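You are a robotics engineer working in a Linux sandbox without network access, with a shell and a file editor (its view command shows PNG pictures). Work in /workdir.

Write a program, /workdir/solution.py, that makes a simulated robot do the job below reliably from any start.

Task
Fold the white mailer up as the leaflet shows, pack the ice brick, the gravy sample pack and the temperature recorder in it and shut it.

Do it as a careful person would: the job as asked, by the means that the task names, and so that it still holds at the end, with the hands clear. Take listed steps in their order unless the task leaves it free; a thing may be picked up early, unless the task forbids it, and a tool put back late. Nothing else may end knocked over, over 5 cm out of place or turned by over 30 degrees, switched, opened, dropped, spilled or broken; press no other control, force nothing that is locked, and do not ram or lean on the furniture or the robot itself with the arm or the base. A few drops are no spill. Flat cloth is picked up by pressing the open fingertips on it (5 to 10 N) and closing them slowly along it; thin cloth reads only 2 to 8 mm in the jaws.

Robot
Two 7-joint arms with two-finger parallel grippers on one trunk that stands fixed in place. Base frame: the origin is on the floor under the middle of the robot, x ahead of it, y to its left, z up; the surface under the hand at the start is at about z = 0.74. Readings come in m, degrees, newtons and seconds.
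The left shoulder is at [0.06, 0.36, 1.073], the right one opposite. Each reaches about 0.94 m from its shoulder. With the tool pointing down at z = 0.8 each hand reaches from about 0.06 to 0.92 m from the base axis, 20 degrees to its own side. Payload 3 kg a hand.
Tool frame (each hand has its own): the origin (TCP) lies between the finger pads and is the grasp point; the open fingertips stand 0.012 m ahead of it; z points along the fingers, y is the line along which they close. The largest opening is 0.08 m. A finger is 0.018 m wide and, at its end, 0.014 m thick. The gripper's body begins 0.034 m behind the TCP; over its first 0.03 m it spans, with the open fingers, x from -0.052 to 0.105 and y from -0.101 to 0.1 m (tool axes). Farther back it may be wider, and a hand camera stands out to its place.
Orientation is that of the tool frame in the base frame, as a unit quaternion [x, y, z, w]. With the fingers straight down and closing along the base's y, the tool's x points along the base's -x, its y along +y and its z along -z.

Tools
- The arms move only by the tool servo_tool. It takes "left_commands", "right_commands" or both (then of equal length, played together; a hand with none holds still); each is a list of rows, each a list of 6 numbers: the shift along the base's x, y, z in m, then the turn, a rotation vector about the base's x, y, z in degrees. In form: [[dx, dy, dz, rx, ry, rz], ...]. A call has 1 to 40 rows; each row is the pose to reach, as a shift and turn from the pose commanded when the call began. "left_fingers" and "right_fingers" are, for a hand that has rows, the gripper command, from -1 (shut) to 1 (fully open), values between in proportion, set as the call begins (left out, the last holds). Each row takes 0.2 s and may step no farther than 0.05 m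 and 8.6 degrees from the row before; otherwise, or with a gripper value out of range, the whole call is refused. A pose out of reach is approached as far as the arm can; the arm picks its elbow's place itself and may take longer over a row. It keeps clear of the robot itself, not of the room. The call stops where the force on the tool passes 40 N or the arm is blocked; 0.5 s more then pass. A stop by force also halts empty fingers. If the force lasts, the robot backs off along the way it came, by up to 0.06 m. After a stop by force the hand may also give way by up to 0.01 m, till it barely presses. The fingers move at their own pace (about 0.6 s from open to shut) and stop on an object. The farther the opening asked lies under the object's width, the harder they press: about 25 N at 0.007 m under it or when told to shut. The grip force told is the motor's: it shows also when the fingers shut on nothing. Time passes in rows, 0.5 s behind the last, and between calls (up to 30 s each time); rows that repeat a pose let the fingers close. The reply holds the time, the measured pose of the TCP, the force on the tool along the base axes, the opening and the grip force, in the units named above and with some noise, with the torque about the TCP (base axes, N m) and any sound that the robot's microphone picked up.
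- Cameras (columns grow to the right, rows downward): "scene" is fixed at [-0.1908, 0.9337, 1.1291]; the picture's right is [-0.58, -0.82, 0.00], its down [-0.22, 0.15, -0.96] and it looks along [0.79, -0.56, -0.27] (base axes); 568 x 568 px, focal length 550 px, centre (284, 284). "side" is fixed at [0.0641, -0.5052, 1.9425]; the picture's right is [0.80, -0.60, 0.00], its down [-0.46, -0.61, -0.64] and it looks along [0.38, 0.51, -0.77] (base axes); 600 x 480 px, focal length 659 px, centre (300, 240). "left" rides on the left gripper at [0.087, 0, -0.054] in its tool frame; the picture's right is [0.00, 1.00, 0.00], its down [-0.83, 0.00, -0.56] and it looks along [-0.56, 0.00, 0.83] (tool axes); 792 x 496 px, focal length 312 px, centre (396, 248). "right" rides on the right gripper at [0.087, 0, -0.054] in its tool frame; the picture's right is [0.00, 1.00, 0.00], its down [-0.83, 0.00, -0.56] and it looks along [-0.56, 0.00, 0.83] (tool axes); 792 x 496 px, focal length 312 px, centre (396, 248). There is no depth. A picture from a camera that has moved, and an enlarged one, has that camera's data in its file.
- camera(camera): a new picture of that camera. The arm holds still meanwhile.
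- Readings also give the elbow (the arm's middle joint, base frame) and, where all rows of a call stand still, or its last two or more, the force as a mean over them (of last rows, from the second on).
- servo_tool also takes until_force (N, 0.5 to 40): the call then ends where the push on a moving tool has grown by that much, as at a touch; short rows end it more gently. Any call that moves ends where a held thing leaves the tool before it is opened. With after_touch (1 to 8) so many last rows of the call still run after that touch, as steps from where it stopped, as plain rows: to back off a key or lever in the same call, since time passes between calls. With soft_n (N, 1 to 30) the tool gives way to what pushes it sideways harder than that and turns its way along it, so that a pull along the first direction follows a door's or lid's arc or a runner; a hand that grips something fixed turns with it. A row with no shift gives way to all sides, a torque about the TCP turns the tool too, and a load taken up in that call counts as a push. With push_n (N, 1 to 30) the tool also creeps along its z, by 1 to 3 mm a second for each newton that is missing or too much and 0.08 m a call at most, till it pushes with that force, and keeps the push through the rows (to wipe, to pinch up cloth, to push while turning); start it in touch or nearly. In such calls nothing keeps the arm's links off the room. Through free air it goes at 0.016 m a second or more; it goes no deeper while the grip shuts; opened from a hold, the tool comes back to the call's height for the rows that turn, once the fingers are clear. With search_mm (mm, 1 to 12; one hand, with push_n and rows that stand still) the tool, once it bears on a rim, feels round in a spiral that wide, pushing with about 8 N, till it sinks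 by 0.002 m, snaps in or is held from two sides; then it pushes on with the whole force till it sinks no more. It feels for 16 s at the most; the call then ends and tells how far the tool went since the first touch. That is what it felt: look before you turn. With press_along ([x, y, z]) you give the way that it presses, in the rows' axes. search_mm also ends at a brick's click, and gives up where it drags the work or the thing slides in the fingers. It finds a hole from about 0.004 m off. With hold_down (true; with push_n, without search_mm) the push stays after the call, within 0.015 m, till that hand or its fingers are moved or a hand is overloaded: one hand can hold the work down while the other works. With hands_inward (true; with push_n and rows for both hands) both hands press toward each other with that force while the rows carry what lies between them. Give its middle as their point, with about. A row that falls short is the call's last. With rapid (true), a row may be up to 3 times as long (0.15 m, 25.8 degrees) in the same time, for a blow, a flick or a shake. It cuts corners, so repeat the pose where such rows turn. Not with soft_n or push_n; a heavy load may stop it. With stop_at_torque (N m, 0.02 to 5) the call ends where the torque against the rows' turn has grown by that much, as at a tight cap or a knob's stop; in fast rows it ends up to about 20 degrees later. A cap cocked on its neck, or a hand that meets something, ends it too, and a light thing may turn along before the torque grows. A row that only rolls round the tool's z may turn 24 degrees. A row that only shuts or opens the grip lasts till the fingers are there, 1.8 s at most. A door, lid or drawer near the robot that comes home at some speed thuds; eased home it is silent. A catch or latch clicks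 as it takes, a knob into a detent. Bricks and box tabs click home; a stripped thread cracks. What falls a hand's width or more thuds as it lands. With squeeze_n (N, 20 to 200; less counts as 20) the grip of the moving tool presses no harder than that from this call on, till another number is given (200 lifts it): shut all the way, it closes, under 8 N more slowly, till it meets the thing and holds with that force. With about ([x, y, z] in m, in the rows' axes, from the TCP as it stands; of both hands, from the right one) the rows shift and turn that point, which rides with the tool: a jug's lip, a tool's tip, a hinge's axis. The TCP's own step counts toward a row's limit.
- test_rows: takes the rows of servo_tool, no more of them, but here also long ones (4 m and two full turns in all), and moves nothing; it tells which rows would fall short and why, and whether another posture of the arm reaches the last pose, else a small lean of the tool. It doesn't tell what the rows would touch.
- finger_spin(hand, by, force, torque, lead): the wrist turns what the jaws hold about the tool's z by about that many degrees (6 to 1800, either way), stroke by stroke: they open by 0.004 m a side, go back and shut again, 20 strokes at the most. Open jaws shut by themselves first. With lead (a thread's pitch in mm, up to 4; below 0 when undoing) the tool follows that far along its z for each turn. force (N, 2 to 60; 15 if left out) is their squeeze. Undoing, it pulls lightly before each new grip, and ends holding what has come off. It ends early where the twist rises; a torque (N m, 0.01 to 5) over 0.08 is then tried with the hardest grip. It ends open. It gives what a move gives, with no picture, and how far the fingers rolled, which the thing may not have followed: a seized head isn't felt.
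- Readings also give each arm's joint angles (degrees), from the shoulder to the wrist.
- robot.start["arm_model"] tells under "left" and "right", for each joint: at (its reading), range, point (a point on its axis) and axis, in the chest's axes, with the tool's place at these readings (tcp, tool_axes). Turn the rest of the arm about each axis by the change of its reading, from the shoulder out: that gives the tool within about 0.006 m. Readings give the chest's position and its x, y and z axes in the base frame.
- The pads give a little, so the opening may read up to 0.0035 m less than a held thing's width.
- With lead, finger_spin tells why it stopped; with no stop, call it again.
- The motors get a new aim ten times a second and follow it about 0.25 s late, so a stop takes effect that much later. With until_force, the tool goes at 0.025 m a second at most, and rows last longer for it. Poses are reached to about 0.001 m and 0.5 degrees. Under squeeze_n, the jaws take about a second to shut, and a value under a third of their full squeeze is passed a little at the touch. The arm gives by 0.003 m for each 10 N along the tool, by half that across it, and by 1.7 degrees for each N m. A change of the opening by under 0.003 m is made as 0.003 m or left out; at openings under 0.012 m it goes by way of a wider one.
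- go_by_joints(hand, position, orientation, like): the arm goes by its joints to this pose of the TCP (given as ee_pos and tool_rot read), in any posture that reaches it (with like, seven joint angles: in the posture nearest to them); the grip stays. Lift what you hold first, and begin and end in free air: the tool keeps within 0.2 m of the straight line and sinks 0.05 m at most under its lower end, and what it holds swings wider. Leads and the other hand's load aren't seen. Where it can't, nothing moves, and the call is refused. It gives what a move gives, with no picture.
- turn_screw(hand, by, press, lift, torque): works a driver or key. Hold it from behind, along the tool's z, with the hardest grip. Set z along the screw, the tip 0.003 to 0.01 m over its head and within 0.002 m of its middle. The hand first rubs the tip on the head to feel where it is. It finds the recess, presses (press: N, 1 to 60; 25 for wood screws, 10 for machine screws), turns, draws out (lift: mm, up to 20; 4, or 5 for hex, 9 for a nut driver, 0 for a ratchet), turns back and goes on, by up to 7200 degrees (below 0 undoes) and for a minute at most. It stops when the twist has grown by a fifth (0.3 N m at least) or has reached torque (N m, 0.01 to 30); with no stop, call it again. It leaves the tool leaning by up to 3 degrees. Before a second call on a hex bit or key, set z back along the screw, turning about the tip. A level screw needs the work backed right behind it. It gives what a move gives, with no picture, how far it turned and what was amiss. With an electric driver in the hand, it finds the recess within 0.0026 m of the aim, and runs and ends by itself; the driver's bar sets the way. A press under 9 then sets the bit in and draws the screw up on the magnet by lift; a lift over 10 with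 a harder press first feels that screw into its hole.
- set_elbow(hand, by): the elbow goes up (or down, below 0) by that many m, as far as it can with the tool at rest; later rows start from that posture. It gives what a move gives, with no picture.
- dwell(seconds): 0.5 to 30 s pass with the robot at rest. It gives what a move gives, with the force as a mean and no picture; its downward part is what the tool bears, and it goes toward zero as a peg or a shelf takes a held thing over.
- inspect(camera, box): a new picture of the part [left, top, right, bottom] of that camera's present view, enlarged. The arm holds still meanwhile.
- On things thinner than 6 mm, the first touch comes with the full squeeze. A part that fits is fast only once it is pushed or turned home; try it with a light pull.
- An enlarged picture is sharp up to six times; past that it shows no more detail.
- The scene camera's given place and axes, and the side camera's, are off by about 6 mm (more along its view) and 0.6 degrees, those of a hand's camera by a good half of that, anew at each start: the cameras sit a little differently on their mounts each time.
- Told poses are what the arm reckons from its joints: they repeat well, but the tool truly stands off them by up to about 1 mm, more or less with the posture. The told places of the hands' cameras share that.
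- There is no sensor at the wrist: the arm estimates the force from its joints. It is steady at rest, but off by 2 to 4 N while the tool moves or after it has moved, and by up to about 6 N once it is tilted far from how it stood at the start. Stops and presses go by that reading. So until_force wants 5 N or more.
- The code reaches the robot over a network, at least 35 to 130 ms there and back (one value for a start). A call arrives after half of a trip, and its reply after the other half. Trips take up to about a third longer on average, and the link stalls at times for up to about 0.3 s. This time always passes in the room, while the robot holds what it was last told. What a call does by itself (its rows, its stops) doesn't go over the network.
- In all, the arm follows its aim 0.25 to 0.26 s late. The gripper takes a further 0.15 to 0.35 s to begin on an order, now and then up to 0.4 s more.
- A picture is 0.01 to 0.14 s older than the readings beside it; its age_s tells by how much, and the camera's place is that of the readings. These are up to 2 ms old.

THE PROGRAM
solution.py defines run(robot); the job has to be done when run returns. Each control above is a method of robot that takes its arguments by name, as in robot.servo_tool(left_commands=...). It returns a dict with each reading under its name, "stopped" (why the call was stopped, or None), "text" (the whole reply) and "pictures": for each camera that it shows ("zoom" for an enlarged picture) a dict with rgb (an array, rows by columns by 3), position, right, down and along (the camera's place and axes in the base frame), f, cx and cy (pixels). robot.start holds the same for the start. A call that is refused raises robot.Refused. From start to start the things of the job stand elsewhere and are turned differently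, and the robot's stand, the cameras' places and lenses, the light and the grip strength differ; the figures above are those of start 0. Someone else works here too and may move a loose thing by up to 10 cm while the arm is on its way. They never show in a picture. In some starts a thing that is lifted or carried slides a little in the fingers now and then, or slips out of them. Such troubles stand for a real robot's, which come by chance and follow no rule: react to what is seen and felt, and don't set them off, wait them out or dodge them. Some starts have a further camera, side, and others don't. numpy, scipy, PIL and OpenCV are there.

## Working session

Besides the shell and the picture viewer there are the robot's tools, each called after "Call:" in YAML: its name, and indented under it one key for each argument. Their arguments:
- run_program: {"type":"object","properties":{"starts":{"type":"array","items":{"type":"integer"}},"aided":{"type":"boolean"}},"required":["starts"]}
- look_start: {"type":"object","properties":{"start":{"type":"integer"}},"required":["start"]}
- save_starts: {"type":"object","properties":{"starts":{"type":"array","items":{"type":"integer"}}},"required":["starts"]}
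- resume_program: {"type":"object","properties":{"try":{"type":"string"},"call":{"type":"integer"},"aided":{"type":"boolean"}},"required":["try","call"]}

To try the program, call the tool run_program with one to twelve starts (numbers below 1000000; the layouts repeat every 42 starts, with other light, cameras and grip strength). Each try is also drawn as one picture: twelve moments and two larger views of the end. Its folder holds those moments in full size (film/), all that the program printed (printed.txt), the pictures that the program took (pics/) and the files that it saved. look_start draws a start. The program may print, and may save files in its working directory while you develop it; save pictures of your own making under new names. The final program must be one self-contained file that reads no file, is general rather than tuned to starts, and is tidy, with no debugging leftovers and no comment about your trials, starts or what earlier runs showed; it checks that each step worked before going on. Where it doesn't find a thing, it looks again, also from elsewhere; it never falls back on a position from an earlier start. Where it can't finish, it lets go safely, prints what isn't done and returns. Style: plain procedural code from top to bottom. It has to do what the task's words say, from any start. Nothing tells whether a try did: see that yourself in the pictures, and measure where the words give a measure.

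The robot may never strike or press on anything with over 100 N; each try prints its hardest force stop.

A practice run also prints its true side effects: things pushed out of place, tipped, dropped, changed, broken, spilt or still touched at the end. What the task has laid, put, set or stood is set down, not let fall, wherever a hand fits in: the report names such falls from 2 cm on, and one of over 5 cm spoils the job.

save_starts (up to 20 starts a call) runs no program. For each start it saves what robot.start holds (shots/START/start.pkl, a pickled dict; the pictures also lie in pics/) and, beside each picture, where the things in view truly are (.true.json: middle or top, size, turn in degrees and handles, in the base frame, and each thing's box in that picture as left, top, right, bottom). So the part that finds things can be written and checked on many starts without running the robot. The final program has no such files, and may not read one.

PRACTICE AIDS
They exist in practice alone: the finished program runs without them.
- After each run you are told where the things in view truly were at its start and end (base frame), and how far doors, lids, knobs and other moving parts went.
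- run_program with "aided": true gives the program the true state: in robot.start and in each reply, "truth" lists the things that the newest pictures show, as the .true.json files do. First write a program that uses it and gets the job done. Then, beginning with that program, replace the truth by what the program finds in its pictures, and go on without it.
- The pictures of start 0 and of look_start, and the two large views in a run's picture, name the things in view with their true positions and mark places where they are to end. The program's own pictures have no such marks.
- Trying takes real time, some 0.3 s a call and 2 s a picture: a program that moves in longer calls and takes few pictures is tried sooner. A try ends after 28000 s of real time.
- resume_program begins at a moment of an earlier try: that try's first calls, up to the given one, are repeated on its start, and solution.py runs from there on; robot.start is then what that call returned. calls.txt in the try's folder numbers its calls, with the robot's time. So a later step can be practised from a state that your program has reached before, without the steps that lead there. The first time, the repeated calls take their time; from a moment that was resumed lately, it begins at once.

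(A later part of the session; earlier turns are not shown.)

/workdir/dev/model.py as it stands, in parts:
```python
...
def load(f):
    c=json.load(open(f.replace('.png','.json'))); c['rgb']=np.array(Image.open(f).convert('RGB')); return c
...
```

```bash
cd /workdir && cat dev/dry.py; cat dev/mk.sh; cat dev/vt0.py; cat dev/arm.py | head -120
```

```text
import numpy as np,sys,pickle,json,importlib.util
sys.path.insert(0,'/workdir/dev')
from kin import fk,ik
from arm import caps,segd,NAMES,frame
import model
from scipy.spatial.transform import Rotation as Rot
G=np.array([60,30,50,25,44,6,19,17,80,-83,80,-44,104,85,83,-76,-52,53,56.]); CFG={'left':(-1,-3),'right':(1,-3)}
def parts(gap,k=0):
    g=gap/2; I=np.eye(3); ry=lambda a:Rot.from_euler('y',a,degrees=True).as_matrix(); rx=lambda a:Rot.from_euler('x',a,degrees=True).as_matrix()
    P={'body':((0,0,-47),(21,101,13),I),'body2':((0,0,-83),(31,101,23),I),'aux':((-42,0,-62),(10,13,18),I),'cam':((87,0,-54),(13,13,15),ry(-34)),
       'strut':((60,0,-83),(34,5,5),ry(-35)),'wrist':((0,0,-180),(42,42,75),I)}
    if k: P['bulge']=((0,k*55,-140),(26,33,27),I)
    for s in(1,-1):
        P[f'tip{s}']=((0,s*(g+7),3),(9,7,9),I); P[f'fin{s}']=((0,s*(g+15),-20),(10,6,16),rx(22*s))
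    return {k:(np.array(c,float),np.array(h,float),R) for k,(c,h,R) in P.items()}
def samples(P):
    o={}
    for k,(c,h,R) in P.items():
        ax=[np.linspace(-x,x,max(2,int(2*x/14)+1)) for x in h]
        o[k]=np.stack(np.meshgrid(*ax),-1).reshape(-1,3)@R.T+c
    return o
def sdf(P,pts):
    o={}
    for k,(c,h,R) in P.items():
        d=np.abs((pts-c)@R)-h; o[k]=(np.linalg.norm(np.maximum(d,0),axis=1)+np.minimum(d.max(1),0)).min()
    return o
def handhand(a,b):
    best=(1e9,'')
    for (p1,R1,g1),(p2,R2,g2),sg in((a,b,1),(b,a,-1)):
        for k,s in samples(parts(g1,sg)).items():
            for k2,d in sdf(parts(g2,-sg),(s@R1.T+p1-p2)@R2).items():
                if d<best[0]: best=(d,k+'/'+k2)
    return best
def cardpts(ang,box):
    R0=Rot.from_euler('z',box[2],degrees=True); T=model.frames(ang,(box[0]/1000,box[1]/1000,.74),R0); o={}
    import cv2
    for n,(_,_,_,poly) in model.PAN.items():
        if n not in CP:
            poly=np.array(poly,float); e=[a+(b-a)*t for a,b in zip(poly,np.roll(poly,1,0)) for t in np.linspace(0,1,int(np.linalg.norm(a-b)/5)+2)]
            g=[(x,y) for x in np.arange(poly[:,0].min(),poly[:,0].max(),7) for y in np.arange(poly[:,1].min(),poly[:,1].max(),7) if cv2.pointPolygonTest(poly.astype(np.float32),(x,y),False)>0]
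            CP[n]=np.c_[np.array(e+g),np.zeros(len(e)+len(g))]
        o[n]=CP[n]@T[n][0].T+T[n][1]*1000
    return o
CP={}
def handcard(hand,ang,box,lim=4,k=0):
    p,R,g=hand; P=parts(g,k); out=[]
    for n,pts in cardpts(ang,box).items():
        for k,d in sdf(P,(pts-p)@R).items():
            if d-1.5<lim: out.append(f'{k}/{n}:{d-1.5:.0f}')
    return out
def armarm(ql,qr):
    m=segd(caps('left',ql,G,*CFG['left']),caps('right',qr,G,*CFG['right']))-G[:8,None]-G[None,:8]
    return m.min()-5,NAMES[m.argmin()//8]+'/'+NAMES[m.argmin()%8]
REP={}
class Refused(Exception): pass
class Dry:
    Refused=Refused
    def __init__(s,n):
        s.start=pickle.load(open(f'/workdir/shots/{n}/start.pkl','rb')); st=s.start
        s.q={h:np.array(st[h+'_joint angles']) for h in CFG}; s.p={h:np.array(st[h+'_ee_pos']) for h in CFG}; s.R={h:Rot.from_quat(st[h+'_tool_rot']) for h in CFG}; s.g={h:80 for h in CFG}
        T={}
        for c in('scene','side','left','right'):
            for t in json.load(open(f'/workdir/shots/{n}/pics/000_{c}.true.json'))['things']: T[t['name']]=t
        st['truth']=[t for t in T.values() if 'now' not in t]; s.n=0
    def rep(s):
        r={'text':'time_s','stopped':None,'pictures':s.start['pictures']}
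        for h in CFG: r.update({h+'_ee_pos':s.p[h],h+'_tool_rot':s.R[h].as_quat(),h+'_contact_force':[0,0,0],h+'_finger_gap':s.g[h]/1000,h+'_joint angles':list(s.q[h]),h+'_wrist_torque':[0,0,0]})
        return r
    def camera(s,**k): return s.rep()
    inspect=dwell=camera
    def hand(s,h): return (s.p[h]*1000,s.R[h].as_matrix(),s.g[h])
    def servo_tool(s,**k):
        s.n+=1; hs=[h for h in CFG if h+'_commands' in k]; p0=dict(s.p); R0=dict(s.R); W={}
        def note(key,v,t):
            if key not in W or v<W[key][0]: W[key]=(v,t)
        for h in CFG:
            if h+'_fingers' in k: s.g[h]=(k[h+'_fingers']+1)*40
        N=len(k[hs[0]+'_commands'])
        for i in range(N):
            for h in hs:
                r=k[h+'_commands'][i]; s.p[h]=p0[h]+r[:3]; s.R[h]=Rot.from_rotvec(r[3:],degrees=True)*R0[h]
            if i%3 and i<N-1: continue
            for h in hs:
                s.q[h],e=ik(h,s.p[h],s.R[h],s.q[h],iters=30)
                if e>1e-3: note(h+' reach',-e*1000,f'row {i} {s.q[h].round()}')
                if abs(s.q[h][5])<20: note(h+' j6',abs(s.q[h][5]),f'row {i} {s.q[h].round()}')
                p,R,g=s.hand(h)
                for n,pts in samples(parts(g)).items():
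                    z=(pts@R.T+p)[:,2].min()-740
                    if z<8 and not n.startswith('tip'): note(h+' table',z,n)
            d,t=armarm(s.q['left'],s.q['right'])
            if d<12: note('arm',d,t+f' row {i}/{N}')
            if np.linalg.norm(s.p['left']-s.p['right'])<.27:
                d,t=handhand(s.hand('left'),s.hand('right'))
                if d<12: note('hand',d,t+f' row {i}/{N}')
        if W:
            f=sys._getframe()
            while f.f_code.co_name!='run' and not f.f_code.co_name.startswith(('step','fold_','do_')): f=f.f_back
            D=REP.setdefault(f.f_lineno,{})
            for a,b in W.items():
                if a not in D or b[0]<D[a][0]: D[a]=b
        return s.rep()
if __name__=='__main__':
    import os
    sp=importlib.util.spec_from_file_location('sol','/workdir/solution.py'); m=importlib.util.module_from_spec(sp); sp.loader.exec_module(m)
    os.chdir('/tmp'); r=Dry(int(sys.argv[1])); m.S.dry=True
    def chk(tag,**ang):
        m.S.A.update(ang)
        if tag=='q': print(armarm(r.q['left'],r.q['right']),r.q['left'].round(),r.q['right'].round(),frame('left',r.q['left'])[2].round(),frame('right',r.q['right'])[2].round(),file=sys.__stdout__); return
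        for h in CFG:
            o=handcard(r.hand(h),{k:v for k,v in m.S.A.items()},m.S.box,k=1 if h=='left' else -1)
            o=[x for x in o if not (x.startswith(('tip','fin')) and '/F:' in x and r.g[h]<1)]
            if o: print('  chk',tag,h,' '.join(o),file=sys.__stdout__)
    m.chk=chk
    m.run(r)
    src=open('/workdir/solution.py').read().split('\n')
    for l,W in REP.items(): print('!!',src[l-1].strip()[:50],{a:(round(b[0]),b[1]) for a,b in W.items()},file=sys.__stdout__)
    print('dry done',r.n,'calls',file=sys.__stdout__)
#!/bin/bash
# usage: dev/mk.sh [dry-start] < body ; builds solution.py from lib + body
cd /workdir; cat > dev/body.py; cat dev/lib.py dev/body.py > solution.py
[ -n "$1" ] && python3 dev/dry.py $1
# vision test on the saved start pictures
import sys,json,pickle,time; sys.path.insert(0,'/workdir/dev')
from sol import *
import sol
np.set_printoptions(precision=1,suppress=True,linewidth=200)
class R:
    def __init__(s,n): s.start=pickle.load(open(f'/workdir/shots/{n}/start.pkl','rb'))
    def camera(s,camera): return s.start
def one(n):
    r=R(n); begin(r); T={}
    for c in('scene','left','right'):
        for t in json.load(open(f'/workdir/shots/{n}/pics/000_{c}.true.json'))['things']: T[t['name']]=t
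    tp=lambda t,o=0:V(t['centre'][0]*1000,t['centre'][1]*1000,t['yaw']+o)
    m=tp(T['white mailer'],90); o=f'{n}'
    for h in HANDS:
        S.place=V(510,200,0); v=take_picture(h); t=time.time(); ok=fit_mailer(v,210,180); d=S.place-m; d[2]=wrap(d[2])
        o+=f' | {h[0]} {ok} {d} a{agreement(v,S.place,S.folds):.2f}/{len(edge_strengths(v,S.place,S.folds))} {time.time()-t:.0f}s'
        if not ok: S.place=m
        if h==LEFT: measure_table(v); o+=f' lf{S.leaflet}'
    for k in SIZE:
        i=fit_item(v,k)
        if i is not None: d=i-tp(T[k]); d[2]=wrap(2*d[2])/2; o+=f' {k[0]}{d}'
        elif k in [t['name'] for t in json.load(open(f'/workdir/shots/{n}/pics/000_right.true.json'))['things'] if 'box' in t and t['box'][1]>2 and t['box'][0]>2]: o+=f' {k[0]}MISS'
    return o
if __name__=='__main__':
    from multiprocessing import Pool
    for o in Pool(2).map(one,range(20)): print(o)
import numpy as np,sys
sys.path.insert(0,'/workdir/dev')
from kin import fk,ik
def segd(A,B):
    # A (n,2,3), B (m,2,3) -> (n,m) distances
    p=A[:,None,0];d1=A[:,None,1]-p;q=B[None,:,0];d2=B[None,:,1]-q;r=p-q
    a=(d1*d1).sum(-1)+1e-9;e=(d2*d2).sum(-1)+1e-9;f=(d2*r).sum(-1);c=(d1*r).sum(-1);b=(d1*d2).sum(-1)
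    s=np.clip((b*f-c*e)/(a*e-b*b+1e-9),0,1);t=np.clip((b*s+f)/e,0,1);s=np.clip((b*t-c)/a,0,1);t=np.clip((b*s+f)/e,0,1)
    return np.linalg.norm(r+d1*s[...,None]-d2*t[...,None],axis=-1)
def frame(h,q):
    x,M,P,A=fk(h,q,True); x=x*1000;P=P*1000
    n=np.cross(A[4],A[5]); t=np.linalg.solve(np.c_[A[4],-A[5],n],P[5]-P[4]); W=P[4]+t[0]*A[4]
    z=M[:,2]; O=x+z*((W-x)@z); z5=A[4]*np.sign(A[4]@(W-P[3]))
    x6=(O-W)/np.linalg.norm(O-W); y=np.cross(z,x6)
    return x,M,W,O,z5,y
NAMES=['fore','bar','j6','l6','l7','pilot','handU','handL']
G0=np.array([60,30,50,45,45,25,35,22, 80,-40,80,-50,70,72,80,-75,-50,70,45.])
def caps(h,q,g=G0,sg=1,ps=1,fr=None):
    x,M,W,O,z5,y=fr or frame(h,q); z=M[:,2]; y=y*sg
    pd=M[:,0]*np.cos(np.radians(g[18]*ps))+M[:,1]*np.sin(np.radians(g[18]*ps))
    return np.array([[W-z5*310,W-z5*210],[W+y*g[8]-z5*40,W+y*g[8]*.8-z5*200],[W+y*g[9],W+y*g[10]],[W,O],[O+z*g[11],O+z*g[12]],
      [O+z*82,O+z*82+pd*g[17]],[x+z*g[15]-M[:,1]*g[13],x+z*g[15]+M[:,1]*g[13]],[x+z*g[16]-M[:,1]*g[14],x+z*g[16]+M[:,1]*g[14]]])
if __name__=='__main__':
    import pickle
    from scipy.optimize import least_squares
    D=pickle.load(open('/workdir/runs/027_start13/meet.pkl','rb'))
    D=[d for d in D if 'passed its limit' not in d['text']]; print(len(D))
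    FR=[{h:frame(h,d[h+'_joint angles']) for h in('left','right')} for d in D]
    print(np.linalg.norm(FR[0]['left'][3]-FR[0]['left'][0]),np.linalg.norm(FR[0]['left'][3]-FR[0]['left'][2]))
    def res(g,cfg,full=False):
        o=[segd(caps('left',0,g,cfg[0],cfg[2],f['left']),caps('right',0,g,cfg[1],cfg[3],f['right']))-g[:8,None]-g[None,:8] for f in FR]
        return o if full else np.r_[[m.min()-5 for m in o],(g-G0)*0.08]
    best=[]
    import itertools
    for cfg in itertools.product((1,-1),(1,-1),(1,-1,3,-3),(1,-1,3,-3)):
        if abs(cfg[2])!=abs(cfg[3]): continue
        r=least_squares(res,G0,args=(cfg,),loss='soft_l1',f_scale=3,max_nfev=12); best.append((r.cost,cfg,r.x))
    best.sort(key=lambda b:b[0])
    for b in best[:4]: print(round(b[0]),b[1],b[2].round())
    c,cfg,g=best[0]
    print([(round(m.min()),NAMES[m.argmin()//8],NAMES[m.argmin()%8]) for m in res(g,cfg,True)])
```

```bash
cd /workdir && ls runs/071_start3 runs/071_start3/pics | head -40; head -5 runs/071_start3/calls.txt; tail -3 runs/071_start3/calls.txt; tail -20 runs/071_start3/log.txt | cut -c1-260; df -h /workdir | tail -1; du -sh runs; cat dev/show.sh dev/last.sh dev/mont.py
```

```text
runs/071_start3:
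calls.txt
film
film.png
joints.txt
log.txt
pics
printed.txt
solution.py

runs/071_start3/pics:
349_left.json
349_left.png
350_scene.json
350_scene.png
351_side.json
351_side.png
356_right.json
356_right.png
359_zoom.json
359_zoom.png
361_zoom.json
361_zoom.png
363_zoom.json
363_zoom.png
365_zoom.json
365_zoom.png
367_zoom.json
367_zoom.png
369_zoom.json
369_zoom.png
371_right.json
371_right.png
373_zoom.json
373_zoom.png
377_right.json
377_right.png
379_right.json
379_right.png
382_zoom.json
1 3.2 s servo_tool
2 3.3 s inspect
3 7.9 s servo_tool
4 9.4 s servo_tool
5 11.6 s servo_tool
323 735.7 s servo_tool
324 737.0 s servo_tool
325 737.1 s inspect
[begin]  M(552,77,1) th-1 tilt0 RFe=90 Rt=87 Ri=94 Ro=90 F=90 Rw=100 Lw=92 Lt=87 B=91 LBe=90 Lo=90
[free]  d(0,0,1) th-1 tilt0 LBe=90 Li=92 B=91 Lt=87 Lo=90 Lw=92 F=90 tuck=56 Rw=93 Ri=94
[V]  d(0,0,1) th-1 tilt0 tuck=111 LBe=90 Li=92 B=90 Lt=87 Lo=90 Lw=92 Rw=93 LFe=90 Rt=86
[l25]  d(0,0,1) th-1 tilt0 tuck=112 LBe=90 lid=22 Li=92 B=91 Lt=87 Lo=90 Lw=92 Rw=93 LFe=90 Rt=86
r box[ -1.9   0.1 162.9] e[0.6 0.1 1.7] F[-0.4  2.2  5.4] g42.3
[l50]  d(1,0,1) th-1 tilt0 tuck=111 lid=48 LBe=90 Li=92 Lt=87 B=91 Lo=90 Lw=92 F=90 Rw=92 LFe=90
r box[-30.7   0.4 128.7] e[-0.7  0.4  1.2] F[-0.6  1.8  1.8] g42.3
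[l57]  d(1,0,1) th-1 tilt0 tuck=110 lid=55 LBe=90 Li=92 Lt=87 B=91 Lo=90 F=90 Lw=92 Rw=92 Rt=86
r box[-35.8   0.5 118.2] e[-0.9  0.5  1.5] F[-3.5  1.4  3.5] g42.3
[l63]  d(2,0,1) th0 tilt0 tuck=109 lid=61 LBe=90 F=90 Li=92 B=91 Lt=87 Lo=90 Lw=92 Rw=92 Rt=86
r box[-39.5   0.7 108.4] e[-1.4  0.7  1.2] F[-2.7  3.9  2.1] g42.6
[upright]  d(1,-1,1) th1 tilt0 tuck=104 lid=67 LBe=90 B=91 F=89 Li=92 Lt=87 Lo=90 Lw=92 Rw=92 Rt=86
[90]  d(1,0,1) th1 tilt0 lid=89 tuck=91 F=89 B=91 Lw=92 Li=92 Lt=87 Lo=90 Rw=92 LFe=90 Rt=86 r box[-43.2   0.7  84.9] e[-0.2  0.7  0.3] F[-0.2  1.4  1.5] g41.6
[pressed]  d(1,0,1) th1 tilt0 lid=91 tuck=88 F=89 Lw=92 B=91 Li=92 Lt=87 Lo=90 LFe=90 Rw=92 Rt=86
r box[-42.8   0.7  81.2] e[0.1 0.7 2.2] F[-1.5  1.1  4.7] g41.6
[off]  d(1,0,1) th1 tilt0 Lw=92 B=91 Li=92 lid=91 Lt=87 Lo=90 F=89 tuck=88 LFe=90 Rt=86 Rw=92
[later]  d(1,0,1) th1 tilt0 Lw=92 B=91 Li=92 lid=91 Lt=87 Lo=90 F=89 tuck=88 LFe=90 Rt=86 Rw=92
[end]  d(1,0,1) th1 tilt0 Lt=87 Lo=90 Lw=92 Li=92 LFe=90 B=91 lid=91 tuck=88 F=89 Rw=92 Rt=86
/dev/vda        252G  2.1G   80G   3% /
589M	runs
#!/bin/bash
cd /workdir; d=$(ls -d runs/*|tail -1); echo $d; cat $d/log.txt | sed -E "s/ (${1:-xx})=-?[0-9]+//g; s/ tilt0//"; tail -1 $d/calls.txt
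#!/bin/bash
# montage of the zoom pictures of the last run -> pics/a.png ; usage: last.sh cols width [count]
cd /workdir; d=$(ls -d runs/*|tail -1); python3 dev/mont.py pics/a.png $1 $2 $(ls $d/pics/*_zoom.png | tail -${3:-6})
import sys
from PIL import Image
def mont(files,out,cols=2,w=None):
    ims=[Image.open(f).convert('RGB') for f in files]
    if w: ims=[i.resize((w,int(i.height*w/i.width)),Image.LANCZOS) for i in ims]
    W=max(i.width for i in ims);H=max(i.height for i in ims)
    rows=(len(ims)+cols-1)//cols
    M=Image.new('RGB',(W*cols,H*rows))
    for k,i in enumerate(ims): M.paste(i,((k%cols)*W,(k//cols)*H))
    M.save(out)
if __name__=='__main__':
    mont(sys.argv[4:],sys.argv[1],int(sys.argv[2]),int(sys.argv[3]) or None)
```

```bash
cd /workdir && cat dev/model.py | head -70; cat dev/kin.py; python3 -c "
import json
print(json.dumps(json.load(open('shots/3/pics/000_left.true.json')))[:2500])"
```

```text
import numpy as np,cv2,json
from scipy.spatial.transform import Rotation as Rot
from PIL import Image
# panels in flat box coordinates (mm): parent, hinge point, hinge axis (positive = fold up/in), outline
def mir(P): return [(x,-y) for x,y in P][::-1]
def mx(P): return [(-x,y) for x,y in P][::-1]
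EAR=[(62,95),(126,95),(124,125),(110,150),(66,150),(62,146)]
WING=[(131,87),(236,87),(216,147),(178,147),(155,129),(141,114),(133,100)]
PAN={'base':(None,None,None,[(-58.9,-98.3),(58.9,-98.3),(58.9,98.3),(-58.9,98.3)]),
 'F':('base',(-58.9,0),(0,1),[(-127.7,-95),(-58.9,-95),(-58.9,95),(-127.7,95)]),
 'B':('base',(58.9,0),(0,-1),[(58.9,-95),(127.9,-95),(127.9,95),(58.9,95)]),
 'lid':('B',(127.9,0),(0,-1),[(127.9,-87),(242.7,-87),(242.7,87),(127.9,87)]),
 'tuck':('lid',(242.7,0),(0,-1),[(242.7,-83.5),(288,-83.5),(300,-78),(305,-66),(305,66),(300,78),(288,83.5),(242.7,83.5)])}
for s,k,m in (('L',1,lambda P:P),('R',-1,mir)):
    PAN[s+'o']=('base',(0,98.3*k),(k,0),m([(-60.5,98.3),(60.5,98.3),(60.5,167.3),(-60.5,167.3)]))
    PAN[s+'t']=(s+'o',(0,167.3*k),(k,0),m([(-56.5,167.3),(56.5,167.3),(56.5,173.8),(-56.5,173.8)]))
    PAN[s+'i']=(s+'t',(0,173.8*k),(k,0),m([(-56.5,173.8),(56.5,173.8),(54,242),(-54,242)]))
    PAN[s+'Be']=('B',(0,95*k),(k,0),m(EAR))
    PAN[s+'Fe']=('F',(0,95*k),(k,0),m(mx(EAR)))
    PAN[s+'w']=('lid',(0,87*k),(k,0),m(WING))
def frames(ang,C=(0,0,0),R0=None):
    T={'base':(np.eye(3) if R0 is None else R0.as_matrix(),np.array(C,float)+[0,0,0.0015])}
    for n,(par,p,a,_) in PAN.items():
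        if par is None: continue
        Q=Rot.from_rotvec(np.array([*a,0.])*np.radians(ang.get(n,0))).as_matrix(); p=np.array([*p,0])/1000
        R,t=T[par]; T[n]=(R@Q,t+R@(p-Q@p))
    return T
def card(ang,C=(0,0,0),R0=None):
    T=frames(ang,C,R0)
    return {n:(np.c_[np.array(PAN[n][3])/1000,np.zeros(len(PAN[n][3]))]@T[n][0].T+T[n][1]) for n in PAN}
def boxp(x,y,z): return np.array([(a,b,c) for a in x for b in y for c in z])/1000
def hand(gap=0):
    g=gap*500
    P={'body':np.r_[boxp((-19,19),(-96,96),(-34,)),boxp((-21,21),(-101,101),(-42,)),boxp((-31,31),(-101,101),(-92,-100)),boxp((-25,25),(-90,90),(-112,))],
       'cam':np.array([(87,0,-54)])/1000+boxp((-13,13),(-13,13),(-15,15))@Rot.from_euler('y',-34,degrees=True).as_matrix().T,
       'strut':np.r_[boxp((28,36),(-5,5),(-108,-98)),boxp((84,92),(-5,5),(-68,-58))],
       'aux':boxp((-52,-34),(-13,13),(-92,-55)),
       'wrist':np.array([(45*np.cos(a),45*np.sin(a),z) for a in np.arange(8)*np.pi/4 for z in(-112,-260)])/1000}
    for s in (1,-1):
        P[f'tip{s}']=boxp((-9,9),(s*g,s*(g+14)),(-6,12))
        P[f'fin{s}']=np.r_[boxp((-9,9),(s*(g+7),s*(g+14)),(-6,)),boxp((-10.5,10.5),(s*(g+13),s*(g+26)),(-26,-34))]
    return P
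def load(f):
    c=json.load(open(f.replace('.png','.json'))); c['rgb']=np.array(Image.open(f).convert('RGB')); return c
def proj(c,P):
    d=P-np.array(c['position']); z=d@np.array(c['along'])
    return np.stack([c['cx']+c['f']*(d@np.array(c['right']))/z, c['cy']+c['f']*(d@np.array(c['down']))/z],-1)
def draw_hand(im,c,p,R,gap,col=(0,255,0)):
    for n,P in hand(gap).items():
        uv=proj(c,R.apply(P)+p)-0.5
        cv2.polylines(im,[(cv2.convexHull(uv.astype(np.float32))*16).astype(np.int32)],True,col,1,cv2.LINE_AA,4)
def draw_card(im,c,ang,C,R0,col=(255,0,0)):
    for n,P in card(ang,C,R0).items():
        cv2.polylines(im,[((proj(c,P)-0.5)*16).astype(np.int32)],True,col,1,cv2.LINE_AA,4)
import numpy as np,pickle
from scipy.spatial.transform import Rotation as Rot
from scipy.optimize import least_squares
st=pickle.load(open('/workdir/shots/0/start.pkl','rb'))
AM=st['arm_model']; CH=np.array([0,0,1.073])
def rod(a,t):
    K=np.array([[0,-a[2],a[1]],[a[2],0,-a[0]],[-a[1],a[0],0]]); return np.eye(3)+np.sin(t)*K+(1-np.cos(t))*K@K
def fk(h,q,full=False):
    m=AM[h]; R=np.eye(3); t=np.zeros(3); P=[];A=[]
    for i in range(7):
        a=np.array(m['axis'][i]); a=a/np.linalg.norm(a); p=np.array(m['point'][i])
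        P.append(R@p+t+CH); A.append(R@a)
        Q=rod(a,np.radians(q[i]-m['at'][i])); t=t+R@(p-Q@p); R=R@Q
    out=(R@np.array(m['tcp'])+t+CH, R@np.array(m['tool_axes']).T)
    return out+(np.array(P),np.array(A)) if full else out
def ik(h,p,R,q0=None,margin=3,iters=150):
    m=AM[h]; rg=np.array(m['range']); q=np.array(m['at'] if q0 is None else q0,float)
    Rm=R.as_matrix()
    for it in range(iters):
        x,M,P,A=fk(h,q,True)
        e=np.r_[p-x,0.3*Rot.from_matrix(Rm@M.T).as_rotvec()]
        if np.linalg.norm(e)<2e-4: break
        J=np.r_[np.cross(A,x-P).T,0.3*A.T]
        free=np.ones(7,bool)
        for _ in range(3):
            Jf=J*free
            dq=np.degrees(Jf.T@np.linalg.solve(Jf@Jf.T+1e-4*np.eye(6),e))
            hit=((q+dq<rg[:,0]+margin)|(q+dq>rg[:,1]-margin))&free&((q<=rg[:,0]+margin+1e-6)|(q>=rg[:,1]-margin-1e-6))
            if not hit.any(): break
            free&=~hit
        dq*=min(1,10/np.abs(dq).max())
        q=np.clip(q+dq,rg[:,0]+margin,rg[:,1]-margin)
    return q,np.linalg.norm(e)
if __name__=='__main__':
    print(fk('left',[-12.9, 24.0, -5.1, 148.0, 13.9, 8.6, -121.5]),fk('right',[37.7, 52.5, 17.4, 90.0, -20.9, 40.8, -25.4]))
    DOWN=Rot.from_quat([0,1,0,0])
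    for h in('left','right'):
      for p in ([0.5,0.1,0.76],[0.5,0.25,0.76],[0.5,-0.05,0.76]):
        q,e=ik(h,np.array(p),DOWN); print(h,p,q.round(),round(e,4))
{"time_s": 0.0, "things": [{"name": "white mailer", "centre": [0.541, 0.143, 0.741], "size": [0.196, 0.118, 0.003], "yaw": -26.0, "tilt": 0, "foot_top_z": [0.74, 0.743], "box": [241, 0, 418, 148]}, {"name": "ice brick", "centre": [0.419, -0.265, 0.748], "size": [0.109, 0.052, 0.017], "yaw": 35.0, "tilt": 0, "foot_top_z": [0.74, 0.757]}, {"name": "white mailer inside", "top": [0.543, 0.146, 0.743], "size": [0.152, 0.091], "yaw": -26.0}, {"name": "gravy sample pack", "centre": [0.68, -0.27, 0.748], "size": [0.085, 0.052, 0.017], "yaw": -150.0, "tilt": 0, "foot_top_z": [0.74, 0.757], "box": [0, 172, 24, 210]}, {"name": "temperature recorder", "centre": [0.562, -0.197, 0.748], "size": [0.072, 0.036, 0.016], "yaw": 64.0, "tilt": 0, "foot_top_z": [0.74, 0.756]}, {"name": "white mailer right back ear", "centre": [0.691, 0.173, 0.741], "handles": [[0.707, 0.161, 0.741]], "moves": "turns", "axis": [-0.43, -0.9, 0.0], "pivot": [0.668, 0.186, 0.741], "now": 0.0, "shut_open": [90.0, 0.0], "box": [345, 146, 416, 207]}, {"name": "white mailer back wall", "centre": [0.582, 0.227, 0.741], "moves": "turns", "axis": [0.9, -0.43, 0.0], "pivot": [0.567, 0.196, 0.741], "now": -0.0, "shut_open": [90.0, 0.0], "box": [359, 0, 512, 173]}, {"name": "white mailer right lid wing", "centre": [0.723, 0.261, 0.741], "handles": [[0.752, 0.26, 0.741]], "moves": "turns", "axis": [-0.43, -0.9, 0.0], "pivot": [0.699, 0.27, 0.741], "now": 0.0, "shut_open": [90.0, 0.0], "box": [419, 168, 504, 239]}, {"name": "white mailer right outer wall", "centre": [0.661, 0.085, 0.741], "moves": "turns", "axis": [-0.43, -0.9, 0.0], "pivot": [0.63, 0.1, 0.741],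 "now": -0.0, "shut_open": [90.0, 0.0], "box": [227, 92, 358, 203]}, {"name": "white mailer lid", "centre": [0.622, 0.31, 0.741], "moves": "turns", "axis": [0.9, -0.43, 0.0], "pivot": [0.597, 0.258, 0.741], "now": -0.0, "shut_open": [90.0, 0.0], "box": [422, 0, 632, 209]}, {"name": "white mailer right wall top", "centre": [0.695, 0.069, 0.741], "moves": "turns", "axis": [-0.43, -0.9, 0.0], "pivot": [0.692, 0.07, 0.741], "now": 0.0, "shut_open": [90.0, 0.0], "box": [231, 159, 333, 206]}, {"name": "white mailer right inner wall", "centre": [0.729, 0.052, 0.741], "handles": [[0.752, 0.041, 0.741]], "moves": "turns", "axis": [-0.43, -0.9, 0.0], "pivot": [0.698, 0.067, 0.741], "now": 0.0, "shut_open": [90.0, 0.0], "box": [223, 165, 331, 248]}, {"name": "white mailer right front ear", "centre": [0.61, 0.007, 0.741], "handles": [[0.631, 0.002, 0.741]], "moves
```

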